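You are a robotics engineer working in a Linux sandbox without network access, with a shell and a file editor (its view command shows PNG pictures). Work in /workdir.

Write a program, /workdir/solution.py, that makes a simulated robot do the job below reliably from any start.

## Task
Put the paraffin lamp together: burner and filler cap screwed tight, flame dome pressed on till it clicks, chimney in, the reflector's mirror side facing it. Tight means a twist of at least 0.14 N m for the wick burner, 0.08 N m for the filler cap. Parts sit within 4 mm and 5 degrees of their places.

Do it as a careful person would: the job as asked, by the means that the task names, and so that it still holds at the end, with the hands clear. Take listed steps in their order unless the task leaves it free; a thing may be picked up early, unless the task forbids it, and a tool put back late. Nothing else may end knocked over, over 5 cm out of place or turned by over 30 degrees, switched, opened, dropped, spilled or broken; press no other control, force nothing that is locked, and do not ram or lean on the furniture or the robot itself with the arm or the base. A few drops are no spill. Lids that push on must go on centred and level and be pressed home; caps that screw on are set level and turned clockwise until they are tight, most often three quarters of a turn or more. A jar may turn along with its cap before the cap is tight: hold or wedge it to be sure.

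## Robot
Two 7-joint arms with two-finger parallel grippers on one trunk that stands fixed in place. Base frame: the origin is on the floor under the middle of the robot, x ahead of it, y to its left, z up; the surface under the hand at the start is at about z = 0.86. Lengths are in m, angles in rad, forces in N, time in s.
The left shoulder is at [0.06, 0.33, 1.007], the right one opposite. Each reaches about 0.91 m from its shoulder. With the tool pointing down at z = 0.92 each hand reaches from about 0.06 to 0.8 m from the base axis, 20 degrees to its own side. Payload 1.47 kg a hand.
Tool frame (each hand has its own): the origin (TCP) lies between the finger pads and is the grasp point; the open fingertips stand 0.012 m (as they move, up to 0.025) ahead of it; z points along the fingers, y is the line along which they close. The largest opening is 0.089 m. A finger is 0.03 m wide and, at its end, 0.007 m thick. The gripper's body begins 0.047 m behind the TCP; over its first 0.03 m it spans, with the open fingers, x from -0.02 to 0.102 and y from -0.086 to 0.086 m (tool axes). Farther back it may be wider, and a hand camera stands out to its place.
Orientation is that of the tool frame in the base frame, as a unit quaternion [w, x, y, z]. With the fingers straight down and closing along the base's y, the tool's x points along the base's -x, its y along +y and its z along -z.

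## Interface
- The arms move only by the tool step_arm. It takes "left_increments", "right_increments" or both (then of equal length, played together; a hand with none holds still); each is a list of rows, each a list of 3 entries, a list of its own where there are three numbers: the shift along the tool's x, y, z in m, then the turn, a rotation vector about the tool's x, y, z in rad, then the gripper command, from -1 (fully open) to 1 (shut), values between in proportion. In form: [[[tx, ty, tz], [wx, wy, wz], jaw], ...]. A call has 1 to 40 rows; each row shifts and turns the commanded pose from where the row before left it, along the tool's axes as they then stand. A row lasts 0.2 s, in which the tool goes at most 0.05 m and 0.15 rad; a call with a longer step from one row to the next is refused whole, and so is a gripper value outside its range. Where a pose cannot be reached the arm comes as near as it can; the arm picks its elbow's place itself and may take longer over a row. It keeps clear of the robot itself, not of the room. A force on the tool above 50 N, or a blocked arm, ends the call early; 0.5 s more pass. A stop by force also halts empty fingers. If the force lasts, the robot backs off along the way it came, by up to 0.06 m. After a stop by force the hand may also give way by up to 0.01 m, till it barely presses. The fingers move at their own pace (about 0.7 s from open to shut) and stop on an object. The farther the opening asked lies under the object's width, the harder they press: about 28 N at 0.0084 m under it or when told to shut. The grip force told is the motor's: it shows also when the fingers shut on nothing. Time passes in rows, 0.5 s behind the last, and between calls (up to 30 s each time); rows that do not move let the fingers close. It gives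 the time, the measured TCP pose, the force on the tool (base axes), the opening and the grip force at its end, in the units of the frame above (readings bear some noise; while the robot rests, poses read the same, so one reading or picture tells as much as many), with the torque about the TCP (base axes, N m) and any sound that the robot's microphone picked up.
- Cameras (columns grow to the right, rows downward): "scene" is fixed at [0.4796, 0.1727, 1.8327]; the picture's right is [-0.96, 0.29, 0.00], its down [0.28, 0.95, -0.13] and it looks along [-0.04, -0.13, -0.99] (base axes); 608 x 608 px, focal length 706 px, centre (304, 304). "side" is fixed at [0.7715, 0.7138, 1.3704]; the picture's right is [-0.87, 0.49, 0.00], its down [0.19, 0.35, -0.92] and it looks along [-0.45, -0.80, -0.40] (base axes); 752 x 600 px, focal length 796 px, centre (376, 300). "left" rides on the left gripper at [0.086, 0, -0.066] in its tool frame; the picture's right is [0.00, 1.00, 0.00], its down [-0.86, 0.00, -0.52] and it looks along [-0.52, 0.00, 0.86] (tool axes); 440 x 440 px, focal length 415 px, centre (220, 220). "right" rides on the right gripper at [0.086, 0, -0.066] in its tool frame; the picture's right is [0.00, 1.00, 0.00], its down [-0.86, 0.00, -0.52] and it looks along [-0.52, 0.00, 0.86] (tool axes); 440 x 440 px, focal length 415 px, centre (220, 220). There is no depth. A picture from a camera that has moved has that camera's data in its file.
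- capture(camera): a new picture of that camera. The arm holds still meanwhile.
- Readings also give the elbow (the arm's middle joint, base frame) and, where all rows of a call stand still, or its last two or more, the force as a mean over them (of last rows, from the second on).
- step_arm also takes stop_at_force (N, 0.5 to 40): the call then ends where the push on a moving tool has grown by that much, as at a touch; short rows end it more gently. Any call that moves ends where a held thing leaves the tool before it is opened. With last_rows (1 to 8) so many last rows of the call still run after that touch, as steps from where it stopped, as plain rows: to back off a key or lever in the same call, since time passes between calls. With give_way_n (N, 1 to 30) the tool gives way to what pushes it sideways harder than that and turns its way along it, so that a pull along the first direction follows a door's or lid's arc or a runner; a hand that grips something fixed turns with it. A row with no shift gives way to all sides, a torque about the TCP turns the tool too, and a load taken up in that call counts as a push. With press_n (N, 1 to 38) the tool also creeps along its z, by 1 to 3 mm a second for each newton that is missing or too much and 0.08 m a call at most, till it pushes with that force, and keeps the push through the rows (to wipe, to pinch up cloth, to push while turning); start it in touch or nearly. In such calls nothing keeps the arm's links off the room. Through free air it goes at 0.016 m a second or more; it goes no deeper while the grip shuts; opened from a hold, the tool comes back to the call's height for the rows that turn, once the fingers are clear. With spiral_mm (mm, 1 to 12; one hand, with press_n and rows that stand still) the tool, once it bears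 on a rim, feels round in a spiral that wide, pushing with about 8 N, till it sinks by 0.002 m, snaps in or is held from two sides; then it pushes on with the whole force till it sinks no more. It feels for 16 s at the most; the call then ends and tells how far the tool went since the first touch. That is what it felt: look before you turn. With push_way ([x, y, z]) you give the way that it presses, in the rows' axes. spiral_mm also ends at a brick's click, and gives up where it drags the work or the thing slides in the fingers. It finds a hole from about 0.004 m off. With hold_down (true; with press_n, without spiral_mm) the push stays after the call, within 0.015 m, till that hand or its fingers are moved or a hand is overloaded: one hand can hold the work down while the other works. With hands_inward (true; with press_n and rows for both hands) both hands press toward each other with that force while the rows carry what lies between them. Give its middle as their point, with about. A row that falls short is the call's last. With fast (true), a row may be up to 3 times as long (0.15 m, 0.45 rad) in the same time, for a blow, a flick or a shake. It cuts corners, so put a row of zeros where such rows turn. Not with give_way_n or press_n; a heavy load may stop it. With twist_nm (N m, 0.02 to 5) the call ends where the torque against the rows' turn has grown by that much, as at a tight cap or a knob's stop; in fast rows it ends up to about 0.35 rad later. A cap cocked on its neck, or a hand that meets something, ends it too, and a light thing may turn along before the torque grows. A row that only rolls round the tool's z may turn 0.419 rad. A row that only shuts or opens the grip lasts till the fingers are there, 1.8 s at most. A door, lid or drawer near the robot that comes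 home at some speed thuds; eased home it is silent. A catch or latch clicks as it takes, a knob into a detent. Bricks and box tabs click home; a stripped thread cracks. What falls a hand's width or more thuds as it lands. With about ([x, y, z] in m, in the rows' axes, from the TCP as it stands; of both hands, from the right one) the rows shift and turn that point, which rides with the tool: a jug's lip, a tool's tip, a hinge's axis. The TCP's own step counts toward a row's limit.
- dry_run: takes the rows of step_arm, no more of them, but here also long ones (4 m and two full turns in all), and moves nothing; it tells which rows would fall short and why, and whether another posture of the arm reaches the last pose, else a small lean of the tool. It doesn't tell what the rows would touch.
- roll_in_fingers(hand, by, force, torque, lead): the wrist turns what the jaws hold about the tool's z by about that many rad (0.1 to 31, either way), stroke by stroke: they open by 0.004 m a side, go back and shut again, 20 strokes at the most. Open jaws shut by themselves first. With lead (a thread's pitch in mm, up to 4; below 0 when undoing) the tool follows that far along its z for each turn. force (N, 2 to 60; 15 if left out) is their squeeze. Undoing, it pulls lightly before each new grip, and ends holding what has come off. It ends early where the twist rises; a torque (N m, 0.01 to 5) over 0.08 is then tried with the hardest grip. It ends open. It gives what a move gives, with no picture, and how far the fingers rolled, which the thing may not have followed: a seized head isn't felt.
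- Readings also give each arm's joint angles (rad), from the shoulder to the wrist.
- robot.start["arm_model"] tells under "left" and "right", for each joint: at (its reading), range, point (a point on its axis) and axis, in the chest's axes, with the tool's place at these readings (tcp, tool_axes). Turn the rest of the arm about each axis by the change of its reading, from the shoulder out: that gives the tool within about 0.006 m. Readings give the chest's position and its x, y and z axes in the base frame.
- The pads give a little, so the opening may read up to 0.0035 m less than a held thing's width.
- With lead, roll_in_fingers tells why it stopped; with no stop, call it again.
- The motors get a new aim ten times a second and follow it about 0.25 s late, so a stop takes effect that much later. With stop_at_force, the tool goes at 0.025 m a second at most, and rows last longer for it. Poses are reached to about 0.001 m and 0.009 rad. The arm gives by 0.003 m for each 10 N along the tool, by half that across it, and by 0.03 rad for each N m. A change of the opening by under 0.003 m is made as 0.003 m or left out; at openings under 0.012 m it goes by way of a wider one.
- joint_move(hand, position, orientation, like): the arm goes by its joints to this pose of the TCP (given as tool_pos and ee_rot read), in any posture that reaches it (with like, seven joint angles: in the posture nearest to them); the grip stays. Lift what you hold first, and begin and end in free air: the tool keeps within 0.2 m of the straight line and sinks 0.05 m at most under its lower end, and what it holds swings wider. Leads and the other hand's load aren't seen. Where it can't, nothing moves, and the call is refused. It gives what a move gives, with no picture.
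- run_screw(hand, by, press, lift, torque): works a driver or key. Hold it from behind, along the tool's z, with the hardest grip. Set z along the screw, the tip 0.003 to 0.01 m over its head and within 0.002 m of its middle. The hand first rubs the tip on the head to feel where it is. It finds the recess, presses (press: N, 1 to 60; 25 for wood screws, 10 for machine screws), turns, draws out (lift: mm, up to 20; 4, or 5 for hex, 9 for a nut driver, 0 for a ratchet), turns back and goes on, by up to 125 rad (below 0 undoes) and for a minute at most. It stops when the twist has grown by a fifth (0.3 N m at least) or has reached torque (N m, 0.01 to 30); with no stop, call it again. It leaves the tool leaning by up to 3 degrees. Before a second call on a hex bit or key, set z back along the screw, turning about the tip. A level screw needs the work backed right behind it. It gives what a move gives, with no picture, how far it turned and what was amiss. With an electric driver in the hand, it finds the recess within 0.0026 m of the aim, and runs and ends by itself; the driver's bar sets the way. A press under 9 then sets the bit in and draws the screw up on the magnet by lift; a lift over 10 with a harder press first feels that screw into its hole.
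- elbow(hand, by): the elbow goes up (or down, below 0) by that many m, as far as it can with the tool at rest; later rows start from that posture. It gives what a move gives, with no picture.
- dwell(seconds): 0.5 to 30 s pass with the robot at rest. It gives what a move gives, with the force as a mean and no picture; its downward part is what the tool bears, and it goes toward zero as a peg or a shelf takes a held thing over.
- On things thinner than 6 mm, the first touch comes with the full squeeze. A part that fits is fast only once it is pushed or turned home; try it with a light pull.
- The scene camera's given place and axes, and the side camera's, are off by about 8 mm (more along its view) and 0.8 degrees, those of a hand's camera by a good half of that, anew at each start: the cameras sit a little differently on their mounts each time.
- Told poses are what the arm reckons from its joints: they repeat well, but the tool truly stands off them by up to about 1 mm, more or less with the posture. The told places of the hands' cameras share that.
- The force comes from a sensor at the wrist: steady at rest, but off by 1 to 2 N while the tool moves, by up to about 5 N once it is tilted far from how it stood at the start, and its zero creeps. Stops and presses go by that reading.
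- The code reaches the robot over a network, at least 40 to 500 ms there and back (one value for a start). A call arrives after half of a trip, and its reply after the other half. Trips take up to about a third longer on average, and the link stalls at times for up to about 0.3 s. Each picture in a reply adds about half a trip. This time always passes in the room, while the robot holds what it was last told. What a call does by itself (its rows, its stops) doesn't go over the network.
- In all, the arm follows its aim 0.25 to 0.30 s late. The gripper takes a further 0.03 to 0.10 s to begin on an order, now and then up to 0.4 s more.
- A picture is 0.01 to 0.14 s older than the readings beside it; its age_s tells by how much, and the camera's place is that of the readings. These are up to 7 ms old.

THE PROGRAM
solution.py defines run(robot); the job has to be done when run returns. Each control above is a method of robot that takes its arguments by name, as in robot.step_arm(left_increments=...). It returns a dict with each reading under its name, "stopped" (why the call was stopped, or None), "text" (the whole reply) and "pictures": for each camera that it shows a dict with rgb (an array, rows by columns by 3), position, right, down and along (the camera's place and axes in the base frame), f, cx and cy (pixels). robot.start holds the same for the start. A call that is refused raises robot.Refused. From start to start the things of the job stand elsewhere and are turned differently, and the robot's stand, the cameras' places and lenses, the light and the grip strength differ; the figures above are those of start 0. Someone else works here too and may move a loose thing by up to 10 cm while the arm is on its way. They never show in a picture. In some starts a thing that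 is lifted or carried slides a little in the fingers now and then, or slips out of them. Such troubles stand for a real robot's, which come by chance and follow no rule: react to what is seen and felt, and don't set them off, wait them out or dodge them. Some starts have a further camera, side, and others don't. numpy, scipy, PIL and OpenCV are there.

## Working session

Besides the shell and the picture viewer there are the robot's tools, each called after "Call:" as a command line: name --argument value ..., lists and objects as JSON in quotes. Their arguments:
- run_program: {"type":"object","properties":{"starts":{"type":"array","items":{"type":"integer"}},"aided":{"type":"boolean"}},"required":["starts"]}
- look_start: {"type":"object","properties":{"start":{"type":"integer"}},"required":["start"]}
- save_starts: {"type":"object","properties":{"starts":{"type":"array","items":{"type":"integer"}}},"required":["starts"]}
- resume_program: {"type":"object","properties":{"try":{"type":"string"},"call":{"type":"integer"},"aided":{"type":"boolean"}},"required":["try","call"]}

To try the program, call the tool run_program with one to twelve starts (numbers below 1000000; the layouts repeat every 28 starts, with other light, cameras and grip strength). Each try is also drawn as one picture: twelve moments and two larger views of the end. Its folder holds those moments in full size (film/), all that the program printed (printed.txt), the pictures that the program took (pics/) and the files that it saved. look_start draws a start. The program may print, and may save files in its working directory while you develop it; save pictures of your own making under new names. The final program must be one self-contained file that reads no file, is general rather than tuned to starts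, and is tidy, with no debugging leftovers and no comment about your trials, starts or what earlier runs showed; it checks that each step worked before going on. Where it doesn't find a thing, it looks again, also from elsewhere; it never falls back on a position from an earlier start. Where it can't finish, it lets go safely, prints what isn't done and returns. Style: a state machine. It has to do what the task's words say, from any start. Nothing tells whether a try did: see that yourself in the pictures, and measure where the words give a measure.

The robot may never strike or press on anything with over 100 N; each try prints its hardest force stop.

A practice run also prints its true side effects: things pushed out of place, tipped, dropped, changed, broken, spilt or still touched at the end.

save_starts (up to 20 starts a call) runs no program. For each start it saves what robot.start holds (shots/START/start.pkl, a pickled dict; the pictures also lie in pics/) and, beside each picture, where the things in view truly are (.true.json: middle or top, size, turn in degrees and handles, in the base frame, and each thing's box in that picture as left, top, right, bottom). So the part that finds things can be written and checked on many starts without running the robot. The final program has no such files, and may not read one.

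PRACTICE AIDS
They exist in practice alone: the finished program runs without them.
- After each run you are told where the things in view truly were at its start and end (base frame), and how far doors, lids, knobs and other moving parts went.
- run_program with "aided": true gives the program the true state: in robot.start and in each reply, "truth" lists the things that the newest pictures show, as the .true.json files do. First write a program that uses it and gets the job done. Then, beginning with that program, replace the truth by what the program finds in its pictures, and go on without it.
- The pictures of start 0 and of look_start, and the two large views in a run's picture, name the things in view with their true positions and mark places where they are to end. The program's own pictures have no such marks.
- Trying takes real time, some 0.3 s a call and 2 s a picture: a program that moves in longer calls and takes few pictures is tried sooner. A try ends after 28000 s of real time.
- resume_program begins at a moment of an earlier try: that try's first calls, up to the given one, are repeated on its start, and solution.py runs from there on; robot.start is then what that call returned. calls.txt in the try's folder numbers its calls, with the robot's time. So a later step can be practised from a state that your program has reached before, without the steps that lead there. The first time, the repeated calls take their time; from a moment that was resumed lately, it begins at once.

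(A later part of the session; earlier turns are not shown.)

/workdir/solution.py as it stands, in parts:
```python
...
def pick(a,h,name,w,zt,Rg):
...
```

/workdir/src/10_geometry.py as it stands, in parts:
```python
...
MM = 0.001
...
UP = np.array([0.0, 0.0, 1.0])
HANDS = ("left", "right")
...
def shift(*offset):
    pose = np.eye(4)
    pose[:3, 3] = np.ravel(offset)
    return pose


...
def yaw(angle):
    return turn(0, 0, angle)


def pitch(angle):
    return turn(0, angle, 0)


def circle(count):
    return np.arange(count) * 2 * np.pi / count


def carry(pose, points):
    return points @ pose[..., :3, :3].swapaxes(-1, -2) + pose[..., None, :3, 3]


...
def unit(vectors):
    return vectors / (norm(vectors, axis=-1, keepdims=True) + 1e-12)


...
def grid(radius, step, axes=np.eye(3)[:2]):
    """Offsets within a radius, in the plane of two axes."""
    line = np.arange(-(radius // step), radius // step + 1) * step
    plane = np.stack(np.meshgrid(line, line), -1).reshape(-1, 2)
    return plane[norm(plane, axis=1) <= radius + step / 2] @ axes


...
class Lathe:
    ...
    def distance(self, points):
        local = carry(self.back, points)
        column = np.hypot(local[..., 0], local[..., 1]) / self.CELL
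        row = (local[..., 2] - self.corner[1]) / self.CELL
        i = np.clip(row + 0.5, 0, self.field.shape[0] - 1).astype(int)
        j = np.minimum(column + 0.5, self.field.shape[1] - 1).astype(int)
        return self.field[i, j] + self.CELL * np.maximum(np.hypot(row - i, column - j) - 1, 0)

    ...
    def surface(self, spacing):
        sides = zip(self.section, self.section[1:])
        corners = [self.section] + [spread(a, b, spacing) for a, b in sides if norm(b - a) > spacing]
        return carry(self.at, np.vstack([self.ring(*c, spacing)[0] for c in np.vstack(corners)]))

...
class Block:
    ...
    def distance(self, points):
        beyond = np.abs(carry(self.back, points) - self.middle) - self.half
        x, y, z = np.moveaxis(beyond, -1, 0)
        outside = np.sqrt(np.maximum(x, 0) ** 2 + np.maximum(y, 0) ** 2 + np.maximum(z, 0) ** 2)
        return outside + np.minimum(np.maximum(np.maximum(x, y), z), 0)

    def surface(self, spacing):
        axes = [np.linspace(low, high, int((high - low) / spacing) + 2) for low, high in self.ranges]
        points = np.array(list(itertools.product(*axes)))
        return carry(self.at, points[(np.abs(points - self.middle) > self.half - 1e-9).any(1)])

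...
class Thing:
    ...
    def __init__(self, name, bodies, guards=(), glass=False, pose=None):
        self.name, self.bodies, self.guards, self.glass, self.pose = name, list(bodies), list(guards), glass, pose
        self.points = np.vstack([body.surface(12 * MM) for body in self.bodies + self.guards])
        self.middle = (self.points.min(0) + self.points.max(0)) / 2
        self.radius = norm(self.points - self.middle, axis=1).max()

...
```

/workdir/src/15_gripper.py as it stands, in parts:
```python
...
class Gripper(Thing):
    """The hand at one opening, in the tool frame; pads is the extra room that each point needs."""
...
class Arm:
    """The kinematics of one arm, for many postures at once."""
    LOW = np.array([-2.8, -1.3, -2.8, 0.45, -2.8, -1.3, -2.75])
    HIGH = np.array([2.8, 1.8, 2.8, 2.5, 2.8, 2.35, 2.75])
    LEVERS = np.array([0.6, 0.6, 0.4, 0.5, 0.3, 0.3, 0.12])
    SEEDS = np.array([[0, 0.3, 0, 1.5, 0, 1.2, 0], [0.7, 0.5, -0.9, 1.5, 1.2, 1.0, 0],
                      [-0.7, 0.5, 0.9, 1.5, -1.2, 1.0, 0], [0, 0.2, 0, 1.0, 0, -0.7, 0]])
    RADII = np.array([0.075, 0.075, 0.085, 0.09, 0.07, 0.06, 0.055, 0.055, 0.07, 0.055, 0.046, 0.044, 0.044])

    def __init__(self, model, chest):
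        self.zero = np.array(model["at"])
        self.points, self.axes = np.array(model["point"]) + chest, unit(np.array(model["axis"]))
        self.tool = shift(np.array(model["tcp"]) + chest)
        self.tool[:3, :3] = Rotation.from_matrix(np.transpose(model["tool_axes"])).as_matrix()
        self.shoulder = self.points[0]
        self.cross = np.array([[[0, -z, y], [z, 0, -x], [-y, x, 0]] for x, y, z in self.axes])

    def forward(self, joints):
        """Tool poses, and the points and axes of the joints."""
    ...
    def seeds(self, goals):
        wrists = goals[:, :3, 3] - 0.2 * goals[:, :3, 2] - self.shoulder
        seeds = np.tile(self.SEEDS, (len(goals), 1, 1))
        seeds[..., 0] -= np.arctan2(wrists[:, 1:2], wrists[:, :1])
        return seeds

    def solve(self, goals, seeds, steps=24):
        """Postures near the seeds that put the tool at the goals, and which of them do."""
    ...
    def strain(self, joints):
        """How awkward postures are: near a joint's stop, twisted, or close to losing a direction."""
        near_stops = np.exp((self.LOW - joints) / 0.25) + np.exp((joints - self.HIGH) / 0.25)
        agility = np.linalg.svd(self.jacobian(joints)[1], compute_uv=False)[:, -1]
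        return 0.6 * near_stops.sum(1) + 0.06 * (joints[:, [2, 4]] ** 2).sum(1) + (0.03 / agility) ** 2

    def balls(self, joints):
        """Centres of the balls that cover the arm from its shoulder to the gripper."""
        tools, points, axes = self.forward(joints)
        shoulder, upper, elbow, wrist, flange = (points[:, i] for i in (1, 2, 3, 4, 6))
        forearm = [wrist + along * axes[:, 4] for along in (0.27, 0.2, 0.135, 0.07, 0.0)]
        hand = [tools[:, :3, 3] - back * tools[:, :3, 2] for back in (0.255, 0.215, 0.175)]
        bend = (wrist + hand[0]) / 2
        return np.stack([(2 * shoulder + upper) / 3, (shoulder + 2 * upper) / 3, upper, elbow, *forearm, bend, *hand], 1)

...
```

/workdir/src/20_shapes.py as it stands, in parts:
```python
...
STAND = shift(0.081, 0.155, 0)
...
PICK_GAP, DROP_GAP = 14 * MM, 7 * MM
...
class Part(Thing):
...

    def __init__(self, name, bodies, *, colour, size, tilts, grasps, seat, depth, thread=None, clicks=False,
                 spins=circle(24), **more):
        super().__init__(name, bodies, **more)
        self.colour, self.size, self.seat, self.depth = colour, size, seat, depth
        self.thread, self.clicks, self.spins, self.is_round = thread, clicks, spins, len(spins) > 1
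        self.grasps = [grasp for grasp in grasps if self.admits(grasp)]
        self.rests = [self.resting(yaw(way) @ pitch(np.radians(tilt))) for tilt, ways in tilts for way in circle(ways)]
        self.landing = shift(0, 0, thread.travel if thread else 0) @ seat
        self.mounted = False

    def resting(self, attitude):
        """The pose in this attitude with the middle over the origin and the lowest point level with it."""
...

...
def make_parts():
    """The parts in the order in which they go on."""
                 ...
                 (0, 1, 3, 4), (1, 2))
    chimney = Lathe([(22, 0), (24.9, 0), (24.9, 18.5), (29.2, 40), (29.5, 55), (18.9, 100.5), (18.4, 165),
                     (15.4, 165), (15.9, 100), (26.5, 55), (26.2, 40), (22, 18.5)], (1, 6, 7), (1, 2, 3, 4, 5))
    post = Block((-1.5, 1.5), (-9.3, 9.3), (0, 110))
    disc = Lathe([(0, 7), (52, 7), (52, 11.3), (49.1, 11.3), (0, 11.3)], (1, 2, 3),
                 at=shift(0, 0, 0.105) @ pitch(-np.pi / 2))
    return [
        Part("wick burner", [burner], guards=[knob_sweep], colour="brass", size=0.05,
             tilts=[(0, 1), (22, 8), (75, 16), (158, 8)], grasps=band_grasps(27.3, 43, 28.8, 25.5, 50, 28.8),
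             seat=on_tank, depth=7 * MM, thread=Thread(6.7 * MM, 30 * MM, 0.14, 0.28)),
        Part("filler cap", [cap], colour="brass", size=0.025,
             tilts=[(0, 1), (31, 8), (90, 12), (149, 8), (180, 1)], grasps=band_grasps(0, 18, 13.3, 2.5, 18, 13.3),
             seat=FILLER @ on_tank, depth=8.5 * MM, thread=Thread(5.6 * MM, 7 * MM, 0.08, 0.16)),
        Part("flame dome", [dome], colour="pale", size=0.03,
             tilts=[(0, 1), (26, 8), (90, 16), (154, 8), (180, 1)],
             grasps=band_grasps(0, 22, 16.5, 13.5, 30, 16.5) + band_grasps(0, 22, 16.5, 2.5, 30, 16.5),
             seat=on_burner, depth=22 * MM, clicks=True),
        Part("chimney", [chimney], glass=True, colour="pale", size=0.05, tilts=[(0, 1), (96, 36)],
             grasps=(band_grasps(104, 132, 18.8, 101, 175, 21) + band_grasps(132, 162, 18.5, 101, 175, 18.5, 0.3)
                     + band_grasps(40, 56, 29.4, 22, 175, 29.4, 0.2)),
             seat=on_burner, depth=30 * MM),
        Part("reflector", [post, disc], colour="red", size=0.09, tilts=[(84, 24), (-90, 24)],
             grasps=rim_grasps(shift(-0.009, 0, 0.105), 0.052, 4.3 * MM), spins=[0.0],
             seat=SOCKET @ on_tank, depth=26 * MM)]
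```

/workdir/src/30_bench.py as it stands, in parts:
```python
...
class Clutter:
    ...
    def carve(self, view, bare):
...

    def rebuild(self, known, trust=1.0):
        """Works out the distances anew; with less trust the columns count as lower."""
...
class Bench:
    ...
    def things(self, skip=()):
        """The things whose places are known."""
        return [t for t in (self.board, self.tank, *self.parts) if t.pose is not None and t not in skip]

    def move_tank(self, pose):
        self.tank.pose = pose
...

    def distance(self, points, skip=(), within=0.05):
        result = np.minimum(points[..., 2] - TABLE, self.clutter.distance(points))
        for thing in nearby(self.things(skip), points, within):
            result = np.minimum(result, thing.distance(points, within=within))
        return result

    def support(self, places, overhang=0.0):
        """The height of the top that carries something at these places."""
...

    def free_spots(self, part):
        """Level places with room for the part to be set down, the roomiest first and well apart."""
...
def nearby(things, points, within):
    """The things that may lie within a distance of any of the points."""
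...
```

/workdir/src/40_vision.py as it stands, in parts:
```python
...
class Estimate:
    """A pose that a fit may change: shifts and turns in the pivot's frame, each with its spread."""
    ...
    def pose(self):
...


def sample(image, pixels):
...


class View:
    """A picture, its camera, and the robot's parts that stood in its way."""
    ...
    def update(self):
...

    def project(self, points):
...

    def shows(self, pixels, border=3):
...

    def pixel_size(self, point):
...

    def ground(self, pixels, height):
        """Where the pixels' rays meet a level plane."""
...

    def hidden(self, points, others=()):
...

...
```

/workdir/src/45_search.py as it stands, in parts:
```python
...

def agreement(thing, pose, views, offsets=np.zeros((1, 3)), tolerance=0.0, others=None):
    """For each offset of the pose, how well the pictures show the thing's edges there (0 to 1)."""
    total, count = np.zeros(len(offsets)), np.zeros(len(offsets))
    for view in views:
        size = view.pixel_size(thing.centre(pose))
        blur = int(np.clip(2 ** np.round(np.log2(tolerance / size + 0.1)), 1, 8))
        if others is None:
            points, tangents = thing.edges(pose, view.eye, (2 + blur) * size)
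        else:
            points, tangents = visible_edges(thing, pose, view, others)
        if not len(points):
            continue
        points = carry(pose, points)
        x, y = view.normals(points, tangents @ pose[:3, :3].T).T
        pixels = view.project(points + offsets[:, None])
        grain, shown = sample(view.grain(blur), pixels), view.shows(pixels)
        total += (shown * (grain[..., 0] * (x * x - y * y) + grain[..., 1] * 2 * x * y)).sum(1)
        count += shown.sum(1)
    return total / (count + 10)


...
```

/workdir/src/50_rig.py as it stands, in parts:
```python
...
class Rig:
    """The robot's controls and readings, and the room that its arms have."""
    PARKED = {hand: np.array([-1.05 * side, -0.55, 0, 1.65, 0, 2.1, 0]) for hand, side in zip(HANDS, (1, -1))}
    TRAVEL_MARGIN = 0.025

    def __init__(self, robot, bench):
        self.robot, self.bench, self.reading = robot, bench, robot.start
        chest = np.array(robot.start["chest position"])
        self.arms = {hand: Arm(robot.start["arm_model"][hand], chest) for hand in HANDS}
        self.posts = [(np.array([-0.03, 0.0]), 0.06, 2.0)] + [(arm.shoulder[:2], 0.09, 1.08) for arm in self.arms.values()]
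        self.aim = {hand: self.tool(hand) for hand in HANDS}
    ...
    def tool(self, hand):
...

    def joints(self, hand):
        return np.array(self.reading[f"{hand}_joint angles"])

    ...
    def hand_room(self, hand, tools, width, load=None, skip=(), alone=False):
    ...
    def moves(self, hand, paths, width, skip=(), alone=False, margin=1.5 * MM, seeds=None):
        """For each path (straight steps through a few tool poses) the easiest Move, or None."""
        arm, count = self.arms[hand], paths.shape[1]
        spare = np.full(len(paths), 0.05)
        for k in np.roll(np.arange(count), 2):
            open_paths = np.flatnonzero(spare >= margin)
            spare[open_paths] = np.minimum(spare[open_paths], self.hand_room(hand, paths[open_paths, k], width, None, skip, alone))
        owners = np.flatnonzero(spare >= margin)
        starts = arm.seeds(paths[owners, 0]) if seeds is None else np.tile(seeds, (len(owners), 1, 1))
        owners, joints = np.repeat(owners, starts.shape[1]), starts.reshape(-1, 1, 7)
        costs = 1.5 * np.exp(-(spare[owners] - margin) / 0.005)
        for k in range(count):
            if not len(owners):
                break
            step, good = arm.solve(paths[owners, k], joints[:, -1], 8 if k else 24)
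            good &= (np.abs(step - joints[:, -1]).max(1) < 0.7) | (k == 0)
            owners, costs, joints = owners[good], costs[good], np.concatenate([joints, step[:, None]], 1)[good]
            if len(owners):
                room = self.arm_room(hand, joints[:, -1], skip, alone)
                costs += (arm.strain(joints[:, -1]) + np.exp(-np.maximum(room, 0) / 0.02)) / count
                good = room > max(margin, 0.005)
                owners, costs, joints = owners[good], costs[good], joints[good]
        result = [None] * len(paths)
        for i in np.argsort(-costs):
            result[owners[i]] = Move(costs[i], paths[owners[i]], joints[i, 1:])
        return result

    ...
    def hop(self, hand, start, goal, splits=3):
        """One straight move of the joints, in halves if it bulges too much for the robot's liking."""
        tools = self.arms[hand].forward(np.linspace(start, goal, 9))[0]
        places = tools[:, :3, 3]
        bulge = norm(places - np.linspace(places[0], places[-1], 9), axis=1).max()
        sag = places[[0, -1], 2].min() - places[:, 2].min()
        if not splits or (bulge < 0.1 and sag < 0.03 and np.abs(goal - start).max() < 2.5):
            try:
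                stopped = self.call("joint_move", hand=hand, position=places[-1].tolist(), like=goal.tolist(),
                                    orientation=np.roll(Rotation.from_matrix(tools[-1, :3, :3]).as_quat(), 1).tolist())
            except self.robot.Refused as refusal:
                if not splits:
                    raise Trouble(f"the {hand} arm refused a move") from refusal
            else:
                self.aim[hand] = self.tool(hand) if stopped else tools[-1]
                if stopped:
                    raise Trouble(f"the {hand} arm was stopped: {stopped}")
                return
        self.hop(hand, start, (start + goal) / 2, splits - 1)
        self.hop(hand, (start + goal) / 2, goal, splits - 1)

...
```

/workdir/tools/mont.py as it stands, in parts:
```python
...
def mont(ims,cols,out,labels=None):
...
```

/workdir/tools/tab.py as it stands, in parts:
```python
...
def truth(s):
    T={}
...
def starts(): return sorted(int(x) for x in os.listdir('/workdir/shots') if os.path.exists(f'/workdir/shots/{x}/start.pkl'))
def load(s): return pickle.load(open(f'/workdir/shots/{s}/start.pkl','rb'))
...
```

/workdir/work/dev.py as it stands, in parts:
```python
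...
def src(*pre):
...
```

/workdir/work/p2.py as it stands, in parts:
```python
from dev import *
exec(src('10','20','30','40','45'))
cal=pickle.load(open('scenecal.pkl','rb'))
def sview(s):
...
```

```bash
cd /workdir && python - <<'E'
import re
def sub(f,a,b):
    s=open(f).read(); assert s.count(a)==1,(f,a,s.count(a)); open(f,'w').write(s.replace(a,b))
f='src/15_gripper.py'
sub(f,'''    """The kinematics of one arm, for many postures at once."""''','''    """The kinematics of one arm, for many postures at once; signs undo the mirroring of the left arm."""''')
sub(f,'''        self.zero = np.array(model["at"])
        self.points, self.axes = np.array(model["point"]) + chest, unit(np.array(model["axis"]))
''','''        self.signs = np.where(np.arange(7) % 2, 1, np.sign(model["axis"][0][2]))
        self.zero = self.signs * model["at"]
        self.points, self.axes = np.array(model["point"]) + chest, unit(self.signs[:, None] * model["axis"])
''')
sub(f,'seeds[..., 0] -= np','seeds[..., 0] += np')
sub(f,'wrist + along * axes','wrist - along * axes')
f='src/50_rig.py'
sub(f,'[-1.05 * side,','[1.05 * side,')
sub(f,'return np.array(self.reading[f"{hand}_joint angles"])','return self.arms[hand].signs * self.reading[f"{hand}_joint angles"]')
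sub(f,'like=goal.tolist(),','like=(self.arms[hand].signs * goal).tolist(),')
sub(f,'np.roll(np.arange(count), 2)','np.roll(np.arange(count), -2)')
s=open('src/45_search.py').read(); open('src/45_search.py','w').write(s[s.index('def agreement'):])
E
cd work; cat > t.py <<'E'
from dev import *
exec(src('10','15','20','30','40','45','50'))
np.set_printoptions(precision=3,suppress=True,linewidth=150)
class R: pass
r=R(); r.start=load(0); b=Bench(); rig=Rig(r,b)
for h in HANDS:
    a=rig.arms[h]; print(h,rig.joints(h)); print(a.forward(rig.PARKED[h])[0][0]); 
    g=(shift(.55,0,.97)@pitch(np.pi))[None]
    for y in (0,1.5,3):
        gg=np.tile(g@yaw(y),(4,1,1)); q,ok=a.solve(gg,a.seeds(gg[:1])[0]); print(q,ok,a.strain(q))
ims=[]
for s in (0,5):
  r.start=load(s); rig=Rig(r,b)
  for cam in ('scene','side'):
    if cam not in r.start['pictures']: continue
    v=View(r.start['pictures'][cam],Estimate([0]*6)); im=v.rgb.copy()
    for h in HANDS:
        for c in rig.balls(h):
            u=v.project(c[:3]); cv2.circle(im,tuple(u.round().astype(int)),int(c[3]/v.pixel_size(c[:3])),(0,255,255),1)
    for p,rad,top in rig.posts:
        for z in np.arange(.8,min(top,1.5),.1):
            c=np.r_[p,z]; cv2.circle(im,tuple(v.project(c).round().astype(int)),int(rad/v.pixel_size(c)),(255,0,255),1)
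    ims.append(im)
mont(ims,2,'m.png')
E
python t.py
```

```text
left [-0.953 -0.41   0.309  1.721  0.126  1.812  2.505]
[[ 0.497  0.867 -0.029  0.171]
 [ 0.866 -0.498 -0.051  0.523]
 [-0.059 -0.    -0.998  1.258]
 [ 0.     0.     0.     1.   ]]
[[-0.593  0.412  0.     1.489  0.     1.241  2.549]
 [ 0.166  0.662 -1.077  1.46   0.586  1.367  2.202]
 [-1.352  0.662  1.077  1.46  -0.586  1.367  2.896]
 [-0.593  0.412  0.001  1.489 -0.     1.241  2.549]] [ True  True False  True] [0.403 0.331 1.341 0.403]
[[-0.593  0.412  0.     1.488  0.     1.241 -2.234]
 [ 0.166  0.662 -1.077  1.459  0.586  1.368 -2.581]
 [-1.351  0.662  1.077  1.459 -0.586  1.368 -1.887]
 [-0.594  0.412  0.002  1.488 -0.001  1.241 -2.234]] [ True  True  True  True] [0.211 0.569 0.285 0.21 ]
[[-0.593  0.413 -0.     1.488  0.     1.241 -0.734]
 [ 0.165  0.663 -1.077  1.459  0.586  1.368 -1.081]
 [-1.351  0.663  1.077  1.459 -0.586  1.368 -0.388]
 [-0.593  0.413  0.     1.488 -0.     1.241 -0.734]] [ True  True  True  True] [0.135 0.265 0.266 0.135]
right [ 1.075 -0.466 -0.393  1.934 -0.173  1.642 -2.435]
[[ 0.497 -0.867 -0.029  0.171]
 [-0.866 -0.498  0.051 -0.524]
 [-0.058  0.    -0.998  1.258]
 [ 0.     0.     0.     1.   ]]
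[[ 0.593  0.412 -0.     1.488 -0.     1.241 -2.549]
 [ 1.351  0.663 -1.077  1.459  0.586  1.368 -2.895]
 [-0.166  0.662  1.077  1.459 -0.586  1.368 -2.202]
 [ 0.593  0.412 -0.     1.488  0.     1.241 -2.549]] [ True False  True  True] [0.403 1.339 0.331 0.403]
[[ 0.593  0.412 -0.     1.488 -0.     1.241 -1.049]
 [ 1.351  0.663 -1.077  1.459  0.586  1.368 -1.395]
 [-0.166  0.662  1.077  1.459 -0.586  1.368 -0.702]
 [ 0.593  0.412  0.     1.488 -0.     1.241 -1.049]] [ True  True  True  True] [0.135 0.269 0.265 0.135]
[[ 0.593  0.412  0.     1.488 -0.     1.241  0.451]
 [ 1.351  0.663 -1.077  1.459  0.586  1.368  0.105]
 [-0.166  0.663  1.077  1.459 -0.586  1.368  0.798]
 [ 0.593  0.412  0.     1.488 -0.     1.241  0.451]] [ True  True  True  True] [0.134 0.266 0.265 0.134]
```

View /workdir/work/m.png

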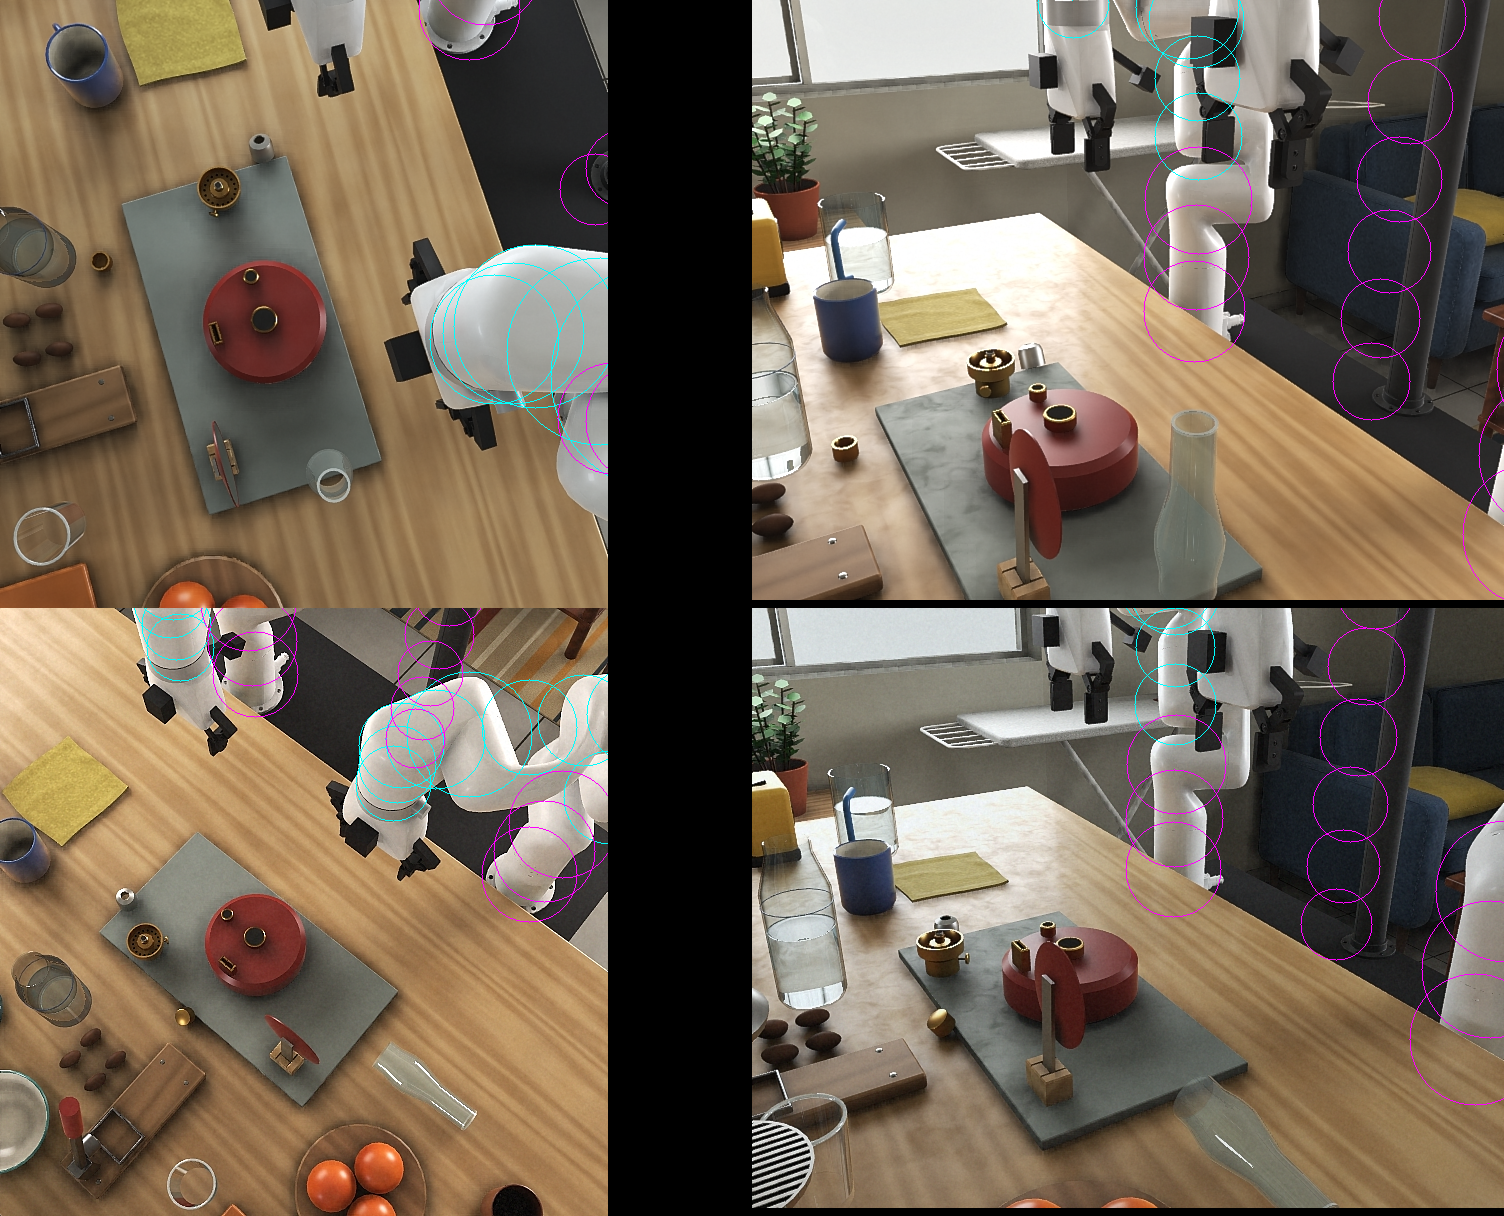

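```bash
cd /workdir && python - <<'E'
def sub(f,a,b):
    s=open(f).read(); assert s.count(a)==1,(f,a,s.count(a)); open(f,'w').write(s.replace(a,b))
sub('src/10_geometry.py','''        self.points = np.vstack([body.surface(12 * MM)''','''        self.held = False
        self.points = np.vstack([body.surface(12 * MM)''')
sub('src/30_bench.py','''        """The things whose places are known."""
        return [t for t in (self.board, self.tank, *self.parts) if t.pose is not None and t not in skip]
''','''        """The things whose places are known."""
        return [t for t in (self.board, self.tank, *self.parts) if t.pose is not None and t not in skip]
''')
sub('src/30_bench.py','''        for thing in nearby(self.things(skip), points, within):''','''        for thing in nearby([t for t in self.things(skip) if not t.held], points, within):''')
E
cat > src/60_planner.py <<'E'
# --------------------------------------------------------------------------
# Choosing grasps
# --------------------------------------------------------------------------

Plan = namedtuple("Plan", "cost hand grasp pick put spot")
Stroke = namedtuple("Stroke", "cost hand start span joints")


class Planner:
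    """A move's path runs from a standoff in to the part (index 2), and from there straight up."""
    STANDOFF, RISE = 0.06, 0.045
    DETOUR = 3.0

    def __init__(self, rig, bench):
        self.rig, self.bench = rig, bench

    def path(self, tools):
        back = [tools @ shift(0, 0, -share * self.STANDOFF) for share in (1, 0.5, 0)]
        return np.stack(back + [shift(share * self.RISE * UP) @ tools for share in (0.5, 1)], -3)

    def options(self, hand, part, pose, grasps, gap):
        """The easiest move for each of the numbered grasps that can be made with the part at this pose."""
        spins, best = np.array([yaw(spin) for spin in part.spins]), {}
        for width in {grasp.width for grasp in grasps.values()}:
            numbers = [number for number, grasp in grasps.items() if grasp.width == width]
            tools = np.vstack([pose @ spins @ grasps[number].pose for number in numbers])
            clear = self.rig.hand_room(hand, tools, width, skip=[part], alone=True) > 1.5 * MM
            moves = self.rig.moves(hand, self.path(tools[clear]), width + gap, [part], alone=True)
            for number, move in zip(np.repeat(numbers, len(spins))[clear], moves):
                if move and (number not in best or move.cost < best[number].cost):
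                    best[number] = move
        return best

    def pairs(self, hand, part, picks, puts, spot=None):
        return [Plan(picks[n].cost + puts[n].cost + part.grasps[n].cost, hand, part.grasps[n], picks[n], puts[n], spot)
                for n in picks if n in puts]

    def rests(self, part):
        """Poses in which the part could be set down for a new grasp."""
        return [shift(spot) @ rest for spot in self.bench.free_spots(part) for rest in part.steady]

    def plan(self, part):
        """The best way to bring the part to its seat, or to a spot from which it can get there."""
        every, seat = dict(enumerate(part.grasps)), self.bench.tank.pose @ part.landing
        picks = {hand: self.options(hand, part, part.pose, every, PICK_GAP) for hand in HANDS}
        if not any(picks.values()):
            return None
        seats = {hand: self.options(hand, part, seat, every, DROP_GAP) for hand in HANDS}
        plans = [plan for hand in HANDS for plan in self.pairs(hand, part, picks[hand], seats[hand])]
        if cheapest(plans) and cheapest(plans).cost < 2 * self.DETOUR:
            return cheapest(plans)
        for spot in self.rests(part):
            there = cheapest([plan for hand in HANDS for plan in self.pairs(hand, part, picks[hand], self.options(
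                hand, part, spot, {n: every[n] for n in picks[hand]}, DROP_GAP), spot)])
            onward = there and cheapest([plan for hand in HANDS for plan in self.pairs(hand, part, self.options(
                hand, part, spot, {n: every[n] for n in seats[hand]}, PICK_GAP), seats[hand])])
            if onward:
                plans.append(there._replace(cost=max(there.cost, onward.cost) + self.DETOUR))
            if len(plans) > 3 and cheapest(plans).cost < 2 * self.DETOUR:
                break
        return cheapest(plans)


def cheapest(choices):
    return min(choices, key=lambda choice: choice.cost, default=None)
E
python - <<'E'
def sub(f,a,b):
    s=open(f).read(); assert s.count(a)==1,(f,a,s.count(a)); open(f,'w').write(s.replace(a,b))
f='/workdir/src/20_shapes.py'
sub(f,'''        self.landing =''','''        self.steady = [self.resting(yaw(way) @ pitch(np.radians(tilt))) for tilt in steady for way in circle(8 if tilt else 1)]
        self.landing =''')
sub(f,'size, tilts, grasps, seat','size, tilts, steady, grasps, seat')
sub(f,'(158, 8)], grasps','(158, 8)], steady=[0], grasps')
sub(f,'(149, 8), (180, 1)], grasps','(149, 8), (180, 1)], steady=[0, 90], grasps')
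sub(f,'(154, 8), (180, 1)],','(154, 8), (180, 1)], steady=[0, 90],')
sub(f,'(96, 36)],','(96, 36)], steady=[0, 96],')
sub(f,'(-90, 24)],','(-90, 24)], steady=[],')
E
cd work; cat > q0.py <<'E'
# true-ish poses from scene pictures
from p2 import *
parts=make_parts(); out={}
names={'wick burner':'wick burner','filler cap':'filler cap','flame dome':'flame dome','chimney':'lamp chimney','reflector':'lamp reflector'}
for s in starts():
    T=truth(s); v=sview(s); tp=np.array([*T['lamp tank']['centre'][:2],.872]); P={'tank':shift(tp),'board':shift(tp+[.025,0,0])}
    P['reflector']=P['board']@STAND@shift(0,0,.001)
    row=[]
    for p in parts[:4]:
        t=T[names[p.name]]; tilt=np.radians(t['tilt']); c=np.array(t['centre']); best=None
        for way in circle(72) if 3<t['tilt']<177 else [0]:
            r=p.resting(yaw(way)@pitch(tilt)); pose=shift(c[0],c[1],t['foot_top_z'][0])@r
            offs=grid(.006,.001); sc=agreement(p,pose,[v],offs,.001)
            if best is None or sc.max()>best[0]: best=(sc.max(),shift(offs[sc.argmax()])@pose,way)
        P[p.name]=best[1]; row.append((t['tilt'],t['yaw'],round(np.degrees(best[2])),round(best[0],2)))
    out[s]=P; print(s,row)
pickle.dump(out,open('poses.pkl','wb'))
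E
python q0.py | sed 's/np.float64//g'
```

```text
Traceback (most recent call last):
  File "/workdir/work/q0.py", line 3, in <module>
    parts=make_parts(); out={}
  File "<string>", line 357, in make_parts
  File "<string>", line 312, in band_grasps
NameError: name 'fingertip' is not defined
```

```bash
cd /workdir/work; sed -i "s/exec(src('10','20'/exec(src('10','15','20'/" p2.py; python q0.py | sed 's/np.float64//g'
```

```text
0 [(0, 146.0, 0, (0.7)), (180, -75.0, 0, (0.59)), (24, -8.0, 275, (0.53)), (0, -158.0, 0, (0.64))]
1 [(0, -13.0, 0, (0.72)), (0, -38.0, 0, (0.62)), (0, -19.0, 0, (0.49)), (0, -76.0, 0, (0.53))]
2 [(30, -9.0, 275, (0.67)), (0, -11.0, 0, (0.7)), (27, -137.0, 265, (0.48)), (96, 86.0, 180, (0.37))]
4 [(18, -7.0, 5, (0.62)), (0, -13.0, 0, (0.6)), (27, 19.0, 355, (0.35)), (0, -5.0, 0, (0.39))]
5 [(0, -124.0, 0, (0.72)), (33, -110.0, 5, (0.49)), (0, 0.0, 0, (0.51)), (96, -168.0, 90, (0.44))]
6 [(0, -69.0, 0, (0.69)), (0, 25.0, 0, (0.61)), (0, 58.0, 0, (0.44)), (0, 77.0, 0, (0.65))]
7 [(0, 17.0, 0, (0.69)), (0, 137.0, 0, (0.53)), (180, -135.0, 0, (0.55)), (96, -69.0, 70, (0.42))]
8 [(0, -53.0, 0, (0.67)), (0, -70.0, 0, (0.61)), (0, 88.0, 0, (0.46)), (0, 19.0, 0, (0.59))]
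9 [(0, -99.0, 0, (0.7)), (180, -83.0, 0, (0.57)), (0, 2.0, 0, (0.44)), (96, 2.0, 85, (0.56))]
10 [(74, 79.0, 165, (0.47)), (0, 88.0, 0, (0.44)), (180, 118.0, 0, (0.65)), (0, 112.0, 0, (0.7))]
11 [(0, -41.0, 0, (0.68)), (0, 127.0, 0, (0.66)), (180, 72.0, 0, (0.6)), (0, -167.0, 0, (0.59))]
12 [(19, -127.0, 205, (0.56)), (0, -47.0, 0, (0.6)), (26, 138.0, 270, (0.52)), (96, 179.0, 95, (0.3))]
13 [(0, -115.0, 0, (0.68)), (0, 158.0, 0, (0.57)), (180, -126.0, 0, (0.66)), (96, -176.0, 100, (0.4))]
14 [(0, -153.0, 0, (0.72)), (0, -73.0, 0, (0.55)), (0, 12.0, 0, (0.6)), (96, 92.0, 180, (0.45))]
15 [(22, -102.0, 0, (0.64)), (0, 78.0, 0, (0.59)), (0, 74.0, 0, (0.67)), (96, -73.0, 15, (0.35))]
16 [(0, -145.0, 0, (0.65)), (180, -12.0, 0, (0.58)), (0, -75.0, 0, (0.45)), (0, -38.0, 0, (0.36))]
17 [(0, 68.0, 0, (0.71)), (0, 76.0, 0, (0.64)), (25, -170.0, 355, (0.47)), (0, -177.0, 0, (0.64))]
18 [(75, 176.0, 265, (0.29)), (30, 0.0, 50, (0.21)), (26, 66.0, 230, (0.26)), (89, -81.0, 10, (0.5))]
19 [(19, 6.0, 355, (0.61)), (31, -104.0, 270, (0.53)), (0, -78.0, 0, (0.42)), (0, 6.0, 0, (0.69))]
20 [(0, -97.0, 0, (0.71)), (33, -103.0, 170, (0.4)), (0, -113.0, 0, (0.63)), (0, 105.0, 0, (0.57))]
21 [(74, -16.0, 275, (0.28)), (0, -128.0, 0, (0.41)), (180, 116.0, 0, (0.62)), (96, -175.0, 90, (0.5))]
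22 [(0, 40.0, 0, (0.67)), (0, 167.0, 0, (0.69)), (0, 70.0, 0, (0.5)), (96, -4.0, 90, (0.45))]
23 [(0, 52.0, 0, (0.78)), (0, -8.0, 0, (0.69)), (0, 94.0, 0, (0.53)), (0, 81.0, 0, (0.64))]
24 [(0, -119.0, 0, (0.63)), (0, -96.0, 0, (0.63)), (0, -117.0, 0, (0.6)), (96, -96.0, 10, (0.28))]
25 [(18, 101.0, 185, (0.61)), (31, 29.0, 260, (0.51)), (0, 108.0, 0, (0.49)), (0, 87.0, 0, (0.6))]
26 [(0, -103.0, 0, (0.64)), (32, 155.0, 355, (0.48)), (0, -89.0, 0, (0.51)), (96, 178.0, 90, (0.51))]
27 [(0, -15.0, 0, (0.75)), (0, 66.0, 0, (0.59)), (0, -57.0, 0, (0.5)), (0, -166.0, 0, (0.73))]
31 [(18, 141.0, 280, (0.73)), (0, 111.0, 0, (0.57)), (90, 167.0, 80, (0.44)), (96, 115.0, 20, (0.55))]
```

```bash
cd /workdir && cat > src/42_colours.py <<'E'
def tints(view):
    """For each pixel: how warm, how green and how bright it is, as logarithms."""
    red, green, blue = np.moveaxis(cv2.GaussianBlur(view.rgb.astype(np.float32), (0, 0), 0.8) + 6, -1, 0)
    return np.dstack([np.log(red / blue), np.log(green / np.sqrt(red * blue)), np.log(green)])


def red_pixels(view):
    red, green, blue = np.moveaxis(view.rgb.astype(np.float32), -1, 0)
    return (red - green > 0.2 * (red + green + blue)) & (green - blue < 0.25 * (red - green))


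class Palette:
    """One camera's colours of the board and the table, by which its pixels are sorted."""

    def __init__(self, views, bench):
        places = grid(0.28, 0.01) + bench.board.pose[:3, 3]
        places[:, 2] = bench.support(places)
        seen = {TABLE: [], BOARD_TOP: []}
        for view in views:
            pixels = view.project(places)
            clear = view.shows(pixels) & ~view.hidden(places + 2 * MM * UP, [bench.tank])
            colours = sample(tints(view), pixels[None])[0]
            for height in seen:
                seen[height].append(colours[clear & (places[:, 2] == height)])
        self.board = np.median(np.vstack(seen[BOARD_TOP]), axis=0)
        self.table = np.median(np.vstack(seen[TABLE]), axis=0) - self.board

    def sort(self, view, board):
        """Masks of bare ground and of the parts' colours."""
        warm, green, bright = np.moveaxis(tints(view) - self.board.astype(np.float32), -1, 0)
        rough = np.hypot(*np.gradient(cv2.GaussianBlur(bright, (0, 0), 0.7)))
        corners = view.project(carry(board.pose, np.array([a for a, _ in board.bodies[0].lines]
                                                          + [b for _, b in board.bodies[0].lines])))
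        on_board = cv2.fillConvexPoly(np.zeros(warm.shape, np.uint8), cv2.convexHull(corners.round().astype(np.int32)), 1)
        table = ((np.abs(warm - self.table[0]) < 0.2) & (np.abs(green - self.table[1]) < 0.035)
                 & (bright > self.table[2] - 0.9) & (rough < 0.06))
        slab = (on_board > 0) & (np.abs(warm) < 0.1) & (np.abs(green) < 0.025) & (rough < 0.035)
        bare = (table & (on_board == 0)) | slab
        return {"bare": bare, "red": red_pixels(view),
                "brass": ~bare & (green > 0.045) & (green < 0.25) & (warm > 0.55),
                "pale": ~bare & (np.abs(warm - 0.05) < 0.25) & (np.abs(green + 0.02) < 0.07)}
E
cd work; cat > q1.py <<'E'
from dev import *
exec(src('10','15','20','30','40','42','45','50','60'))
cal=pickle.load(open('scenecal.pkl','rb')); PO=pickle.load(open('poses.pkl','rb'))
class R: pass
def setup(s):
    r=R(); r.start=dict(load(s)); b=Bench(); rig=Rig(r,b)
    v=View(r.start['pictures']['scene'],Estimate([0]*6),[(Gripper.at(.088),rig.tool(h)) for h in HANDS],np.vstack([rig.balls(h) for h in HANDS])); v.told=cal[s]; v.update()
    for t in (b.board,b.tank,*b.parts): t.pose=PO[s][t.name]
    m=Palette([v],b).sort(v,b.board)
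    pix=np.mgrid[:608:4,:608:4][::-1].reshape(2,-1).T; g=v.ground(pix,TABLE); v.balls=v.balls*[1,1,1,1.5]
    hid=(v.hidden(g)&(g[:,0]>b.board.pose[0,3]-.3)).reshape(152,152); hid=cv2.dilate(cv2.resize(hid.astype(np.uint8),(608,608)),np.ones((15,15)))>0
    b.clutter.carve(v,m['bare']|hid); b.clutter.rebuild(b.things())
    return b,rig,v,m
if __name__=='__main__':
  for s in eval(sys.argv[1]):
    b,rig,v,m=setup(s); pl=Planner(rig,b); print(s,'edge',round(b.clutter.edge-b.board.pose[0,3],3))
    for p in b.parts:
        for k in range(3):
            t0=time.time()
            for trust in (1,.5,.25,.1):
                b.clutter.rebuild(b.things(),trust); P=pl.plan(p)
                if P: break
            if not P: print('   ',p.name,'NO PLAN',round(time.time()-t0,1)); break
            el=lambda T:round(np.degrees(np.arccos(-T[2,2])))
            print('   ',p.name,'trust',trust,P.hand,'cost %.1f (%.1f %.1f %.1f)'%(P.cost,P.pick.cost,P.put.cost,P.grasp.cost),'tilt',el(P.pick.path[2]),el(P.put.path[2]),'w',round(P.grasp.width,3),'' if P.spot is None else P.spot[:3,3].round(2),round(time.time()-t0,1),'s')
            if P.spot is None: break
            p.pose=P.spot
        p.mounted=True; b.move_tank(b.tank.pose)
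E
(python q1.py "starts()[:14]" > a.txt 2>&1 &) ; OMP_NUM_THREADS=1 timeout 550 python q1.py "starts()[14:]" > b.txt 2>&1; sleep 5; cat a.txt b.txt
```

```text
15 edge -0.302
    wick burner trust 1 right cost 0.9 (0.1 0.2 0.6) tilt 23 45 w 0.058  2.5 s
    filler cap trust 1 right cost 2.5 (0.6 0.7 1.2) tilt 30 30 w 0.027  2.0 s
    flame dome trust 1 right cost 2.4 (0.2 0.7 1.5) tilt 15 15 w 0.033  4.2 s
    chimney NO PLAN 0.2
    reflector trust 1 right cost 0.9 (0.4 0.2 0.4) tilt 31 31 w 0.004  0.4 s
16 edge -0.362
    wick burner trust 1 right cost 0.8 (0.2 0.1 0.5) tilt 15 15 w 0.058  2.4 s
    filler cap trust 1 right cost 6.9 (1.0 1.5 1.4) tilt 30 60 w 0.027 [ 0.35 -0.03  0.87] 4.9 s
    filler cap trust 1 right cost 3.4 (1.2 1.3 1.0) tilt 15 75 w 0.027  1.4 s
    flame dome trust 1 right cost 2.6 (0.4 0.7 1.5) tilt 15 15 w 0.033  3.3 s
    chimney trust 1 right cost 0.5 (0.1 0.1 0.3) tilt 30 30 w 0.038  10.4 s
    reflector trust 1 right cost 1.1 (0.6 0.3 0.2) tilt 60 60 w 0.004  0.4 s
17 edge -0.362
    wick burner trust 1 left cost 0.7 (0.2 0.1 0.3) tilt 0 0 w 0.058  3.0 s
    filler cap trust 1 left cost 2.1 (0.7 0.5 0.9) tilt 0 0 w 0.027  2.2 s
    flame dome trust 1 left cost 3.1 (0.2 1.4 1.4) tilt 20 45 w 0.033  3.0 s
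    chimney trust 1 left cost 0.5 (0.1 0.2 0.2) tilt 0 0 w 0.038  8.6 s
    reflector trust 1 right cost 1.4 (0.9 0.3 0.2) tilt 60 60 w 0.004  0.2 s
18 edge -0.362
    wick burner trust 1 right cost 1.7 (0.6 0.6 0.5) tilt 0 75 w 0.058  1.8 s
    filler cap trust 1 right cost 2.2 (0.4 0.4 1.4) tilt 18 15 w 0.027  1.4 s
    flame dome trust 1 left cost 2.5 (0.3 0.7 1.5) tilt 12 15 w 0.033  4.4 s
    chimney NO PLAN 0.4
    reflector trust 1 right cost 1.0 (0.6 0.2 0.2) tilt 60 60 w 0.004  0.3 s
19 edge -0.362
    wick burner trust 1 right cost 1.0 (0.2 0.2 0.6) tilt 27 45 w 0.058  2.4 s
    filler cap trust 1 right cost 2.0 (0.5 0.7 0.8) tilt 14 45 w 0.027  1.8 s
    flame dome trust 1 right cost 2.6 (0.3 0.7 1.5) tilt 15 15 w 0.033  3.3 s
    chimney trust 1 right cost 0.5 (0.1 0.1 0.3) tilt 30 30 w 0.038  9.7 s
    reflector trust 1 right cost 1.0 (0.6 0.2 0.2) tilt 60 60 w 0.004  0.3 s
20 edge -0.362
    wick burner trust 1 right cost 0.9 (0.2 0.2 0.5) tilt 15 15 w 0.058  2.3 s
    filler cap trust 1 left cost 2.4 (0.5 0.7 1.2) tilt 8 30 w 0.027  1.7 s
    flame dome trust 1 left cost 3.1 (0.3 1.3 1.4) tilt 30 30 w 0.033  3.6 s
    chimney trust 1 left cost 0.6 (0.2 0.1 0.3) tilt 30 30 w 0.038  9.4 s
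    reflector trust 1 right cost 2.1 (1.3 0.4 0.5) tilt 61 61 w 0.004  0.3 s
21 edge -0.342
    wick burner trust 1 right cost 2.7 (1.6 0.5 0.5) tilt 1 75 w 0.058  1.8 s
    filler cap trust 1 right cost 2.1 (0.6 0.5 0.9) tilt 0 0 w 0.027  1.8 s
    flame dome trust 1 right cost 6.3 (0.8 1.5 0.8) tilt 30 60 w 0.033 [0.4  0.12 0.88] 5.0 s
    flame dome trust 1 right cost 3.3 (0.7 1.0 1.5) tilt 0 90 w 0.033  2.5 s
    chimney NO PLAN 0.2
    reflector trust 1 right cost 1.1 (0.6 0.3 0.2) tilt 60 60 w 0.004  0.3 s
22 edge -0.362
    wick burner trust 1 right cost 0.8 (0.2 0.3 0.3) tilt 0 0 w 0.058  3.0 s
    filler cap trust 1 right cost 2.2 (0.7 0.5 0.9) tilt 0 0 w 0.027  2.3 s
    flame dome trust 1 right cost 2.4 (0.2 0.7 1.5) tilt 15 15 w 0.033  4.6 s
    chimney NO PLAN 0.2
    reflector trust 1 right cost 1.3 (0.7 0.3 0.3) tilt 59 59 w 0.004  0.4 s
23 edge -0.362
    wick burner trust 1 right cost 0.8 (0.2 0.2 0.5) tilt 15 15 w 0.058  2.7 s
    filler cap trust 1 left cost 2.3 (0.6 0.5 1.1) tilt 15 15 w 0.027  1.7 s
    flame dome trust 1 left cost 3.1 (0.8 0.7 1.5) tilt 15 15 w 0.033  3.9 s
    chimney trust 1 right cost 0.6 (0.2 0.1 0.3) tilt 30 30 w 0.038  8.6 s
    reflector trust 0.5 left cost 0.7 (0.2 0.2 0.4) tilt 31 31 w 0.004  0.6 s
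24 edge -0.302
    wick burner trust 1 left cost 0.8 (0.2 0.2 0.3) tilt 0 0 w 0.058  2.2 s
    filler cap trust 1 right cost 2.0 (0.6 0.5 0.9) tilt 0 0 w 0.027  2.5 s
    flame dome trust 1 right cost 2.4 (0.2 0.7 1.5) tilt 0 0 w 0.033  4.8 s
    chimney NO PLAN 0.2
    reflector trust 1 right cost 1.0 (0.5 0.2 0.2) tilt 60 60 w 0.004  0.3 s
25 edge -0.362
    wick burner trust 1 left cost 0.7 (0.2 0.2 0.3) tilt 18 0 w 0.058  2.9 s
    filler cap trust 1 right cost 2.3 (0.7 0.8 0.8) tilt 14 45 w 0.027  1.7 s
    flame dome trust 1 right cost 2.4 (0.2 0.7 1.5) tilt 15 15 w 0.033  3.8 s
    chimney trust 1 right cost 0.5 (0.1 0.1 0.3) tilt 15 15 w 0.038  8.2 s
    reflector trust 1 right cost 0.8 (0.3 0.2 0.4) tilt 31 31 w 0.004  0.3 s
26 edge -0.362
    wick burner trust 1 right cost 0.7 (0.2 0.1 0.3) tilt 0 0 w 0.058  2.8 s
    filler cap trust 1 right cost 2.2 (0.6 0.7 0.8) tilt 13 45 w 0.027  1.6 s
    flame dome trust 1 right cost 2.4 (0.2 0.7 1.5) tilt 0 0 w 0.033  4.3 s
    chimney NO PLAN 0.2
    reflector trust 1 right cost 0.9 (0.4 0.2 0.4) tilt 31 31 w 0.004  0.3 s
27 edge -0.362
    wick burner trust 1 right cost 0.7 (0.2 0.2 0.3) tilt 0 0 w 0.058  2.5 s
    filler cap NO PLAN 1.3
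    flame dome trust 1 right cost 2.5 (0.3 0.7 1.5) tilt 15 15 w 0.033  3.6 s
    chimney trust 1 left cost 0.6 (0.2 0.1 0.3) tilt 30 30 w 0.038  9.5 s
    reflector trust 1 right cost 1.3 (0.8 0.2 0.2) tilt 60 60 w 0.004  0.3 s
31 edge -0.362
    wick burner trust 1 right cost 0.9 (0.2 0.2 0.6) tilt 13 30 w 0.058  2.4 s
    filler cap trust 1 right cost 2.5 (0.8 0.6 1.1) tilt 15 15 w 0.027  1.9 s
    flame dome NO PLAN 0.4
    chimney NO PLAN 0.1
    reflector trust 1 right cost 1.5 (0.8 0.4 0.3) tilt 59 59 w 0.004  0.3 s
```

```bash
cd /workdir/work; sleep 60; grep -v "cost [0-2]\." a.txt; cat > t.py <<'E'
from q1 import *
import __main__
for s,k in ((22,3),(27,1),(31,2)):
    b,rig,v,m=setup(s); p=b.parts[k]
    spins=np.array([yaw(x) for x in p.spins]); T=np.vstack([p.pose@spins@g.pose for g in p.grasps]); W=np.repeat([g.width for g in p.grasps],24)
    pts=lambda i:carry(T[i],Gripper.at(W[i]).points)
    tab=np.array([(pts(i)[:,2]-Gripper.at(W[i]).pads).min()-TABLE for i in range(len(T))])
    cl=np.array([b.clutter.distance(pts(i)).min() for i in range(len(T))])
    print(s,p.name,p.pose[:3,3],(tab>.0015).sum(),((tab>.0015)&(cl>.0015)).sum(),tab.max(),cl[tab>0].max())
E
python t.py
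```

```text
0 edge -0.362
    filler cap trust 1 right cost 7.8 (1.9 1.5 1.4) tilt 60 30 w 0.027 [ 0.29 -0.13  0.87] 2.6 s
    filler cap trust 1 left cost 3.1 (1.1 1.0 1.0) tilt 15 75 w 0.027  1.5 s
    flame dome trust 1 left cost 3.2 (0.3 1.4 1.4) tilt 21 45 w 0.033  4.0 s
1 edge -0.362
2 edge -0.362
    flame dome trust 1 right cost 3.1 (0.3 1.4 1.4) tilt 20 45 w 0.033  3.1 s
    chimney NO PLAN 0.2
4 edge -0.362
    flame dome trust 1 right cost 3.5 (0.7 1.4 1.4) tilt 25 45 w 0.033  3.0 s
5 edge -0.362
    chimney NO PLAN 0.3
6 edge -0.362
7 edge -0.337
    flame dome trust 1 right cost 6.3 (0.8 1.2 0.7) tilt 60 30 w 0.033 [ 0.41 -0.11  0.88] 8.3 s
    flame dome trust 1 left cost 3.3 (0.7 1.0 1.5) tilt 0 90 w 0.033  2.8 s
8 edge -0.362
9 edge -0.332
    filler cap trust 1 right cost 7.0 (1.0 1.6 1.4) tilt 30 60 w 0.027 [0.33 0.01 0.87] 5.4 s
    filler cap trust 1 right cost 3.9 (1.2 1.2 1.4) tilt 30 60 w 0.027  1.7 s
    chimney NO PLAN 0.2
10 edge -0.362
    flame dome trust 1 right cost 6.3 (1.1 1.3 0.7) tilt 60 30 w 0.033 [0.32 0.2  0.88] 6.6 s
    flame dome trust 1 right cost 3.3 (0.8 1.0 1.5) tilt 0 90 w 0.033  2.9 s
11 edge -0.337
    flame dome trust 1 right cost 6.4 (1.2 1.3 0.7) tilt 60 30 w 0.033 [ 0.32 -0.1   0.88] 8.6 s
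    flame dome trust 1 left cost 3.4 (0.8 1.1 1.5) tilt 0 90 w 0.033  2.7 s
12 edge -0.362
    flame dome trust 1 right cost 3.1 (0.3 1.4 1.4) tilt 19 45 w 0.033  2.4 s
    chimney NO PLAN 0.2
13 edge -0.362
    filler cap trust 0.25 left cost 3.8 (1.4 0.9 1.4) tilt 30 30 w 0.027  1.7 s
    flame dome trust 1 left cost 6.3 (0.9 1.4 0.7) tilt 60 30 w 0.033 [ 0.28 -0.2   0.88] 5.4 s
    flame dome trust 1 left cost 3.3 (0.8 1.1 1.5) tilt 0 90 w 0.033  2.0 s
    chimney NO PLAN 0.2
14 edge -0.362
    flame dome trust 1 left cost 3.2 (1.0 0.7 1.5) tilt 15 15 w 0.033  2.5 sTraceback (most recent call last):
  File "/workdir/work/t.py", line 9, in <module>
    print(s,p.name,p.pose[:3,3],(tab>.0015).sum(),((tab>.0015)&(cl>.0015)).sum(),tab.max(),cl[tab>0].max())
                                                                                           ~~~~~~~~~~~~~^^
    return umr_maximum(a, axis, None, out, keepdims, initial, where)
ValueError: zero-size array to reduction operation maximum which has no identity
```

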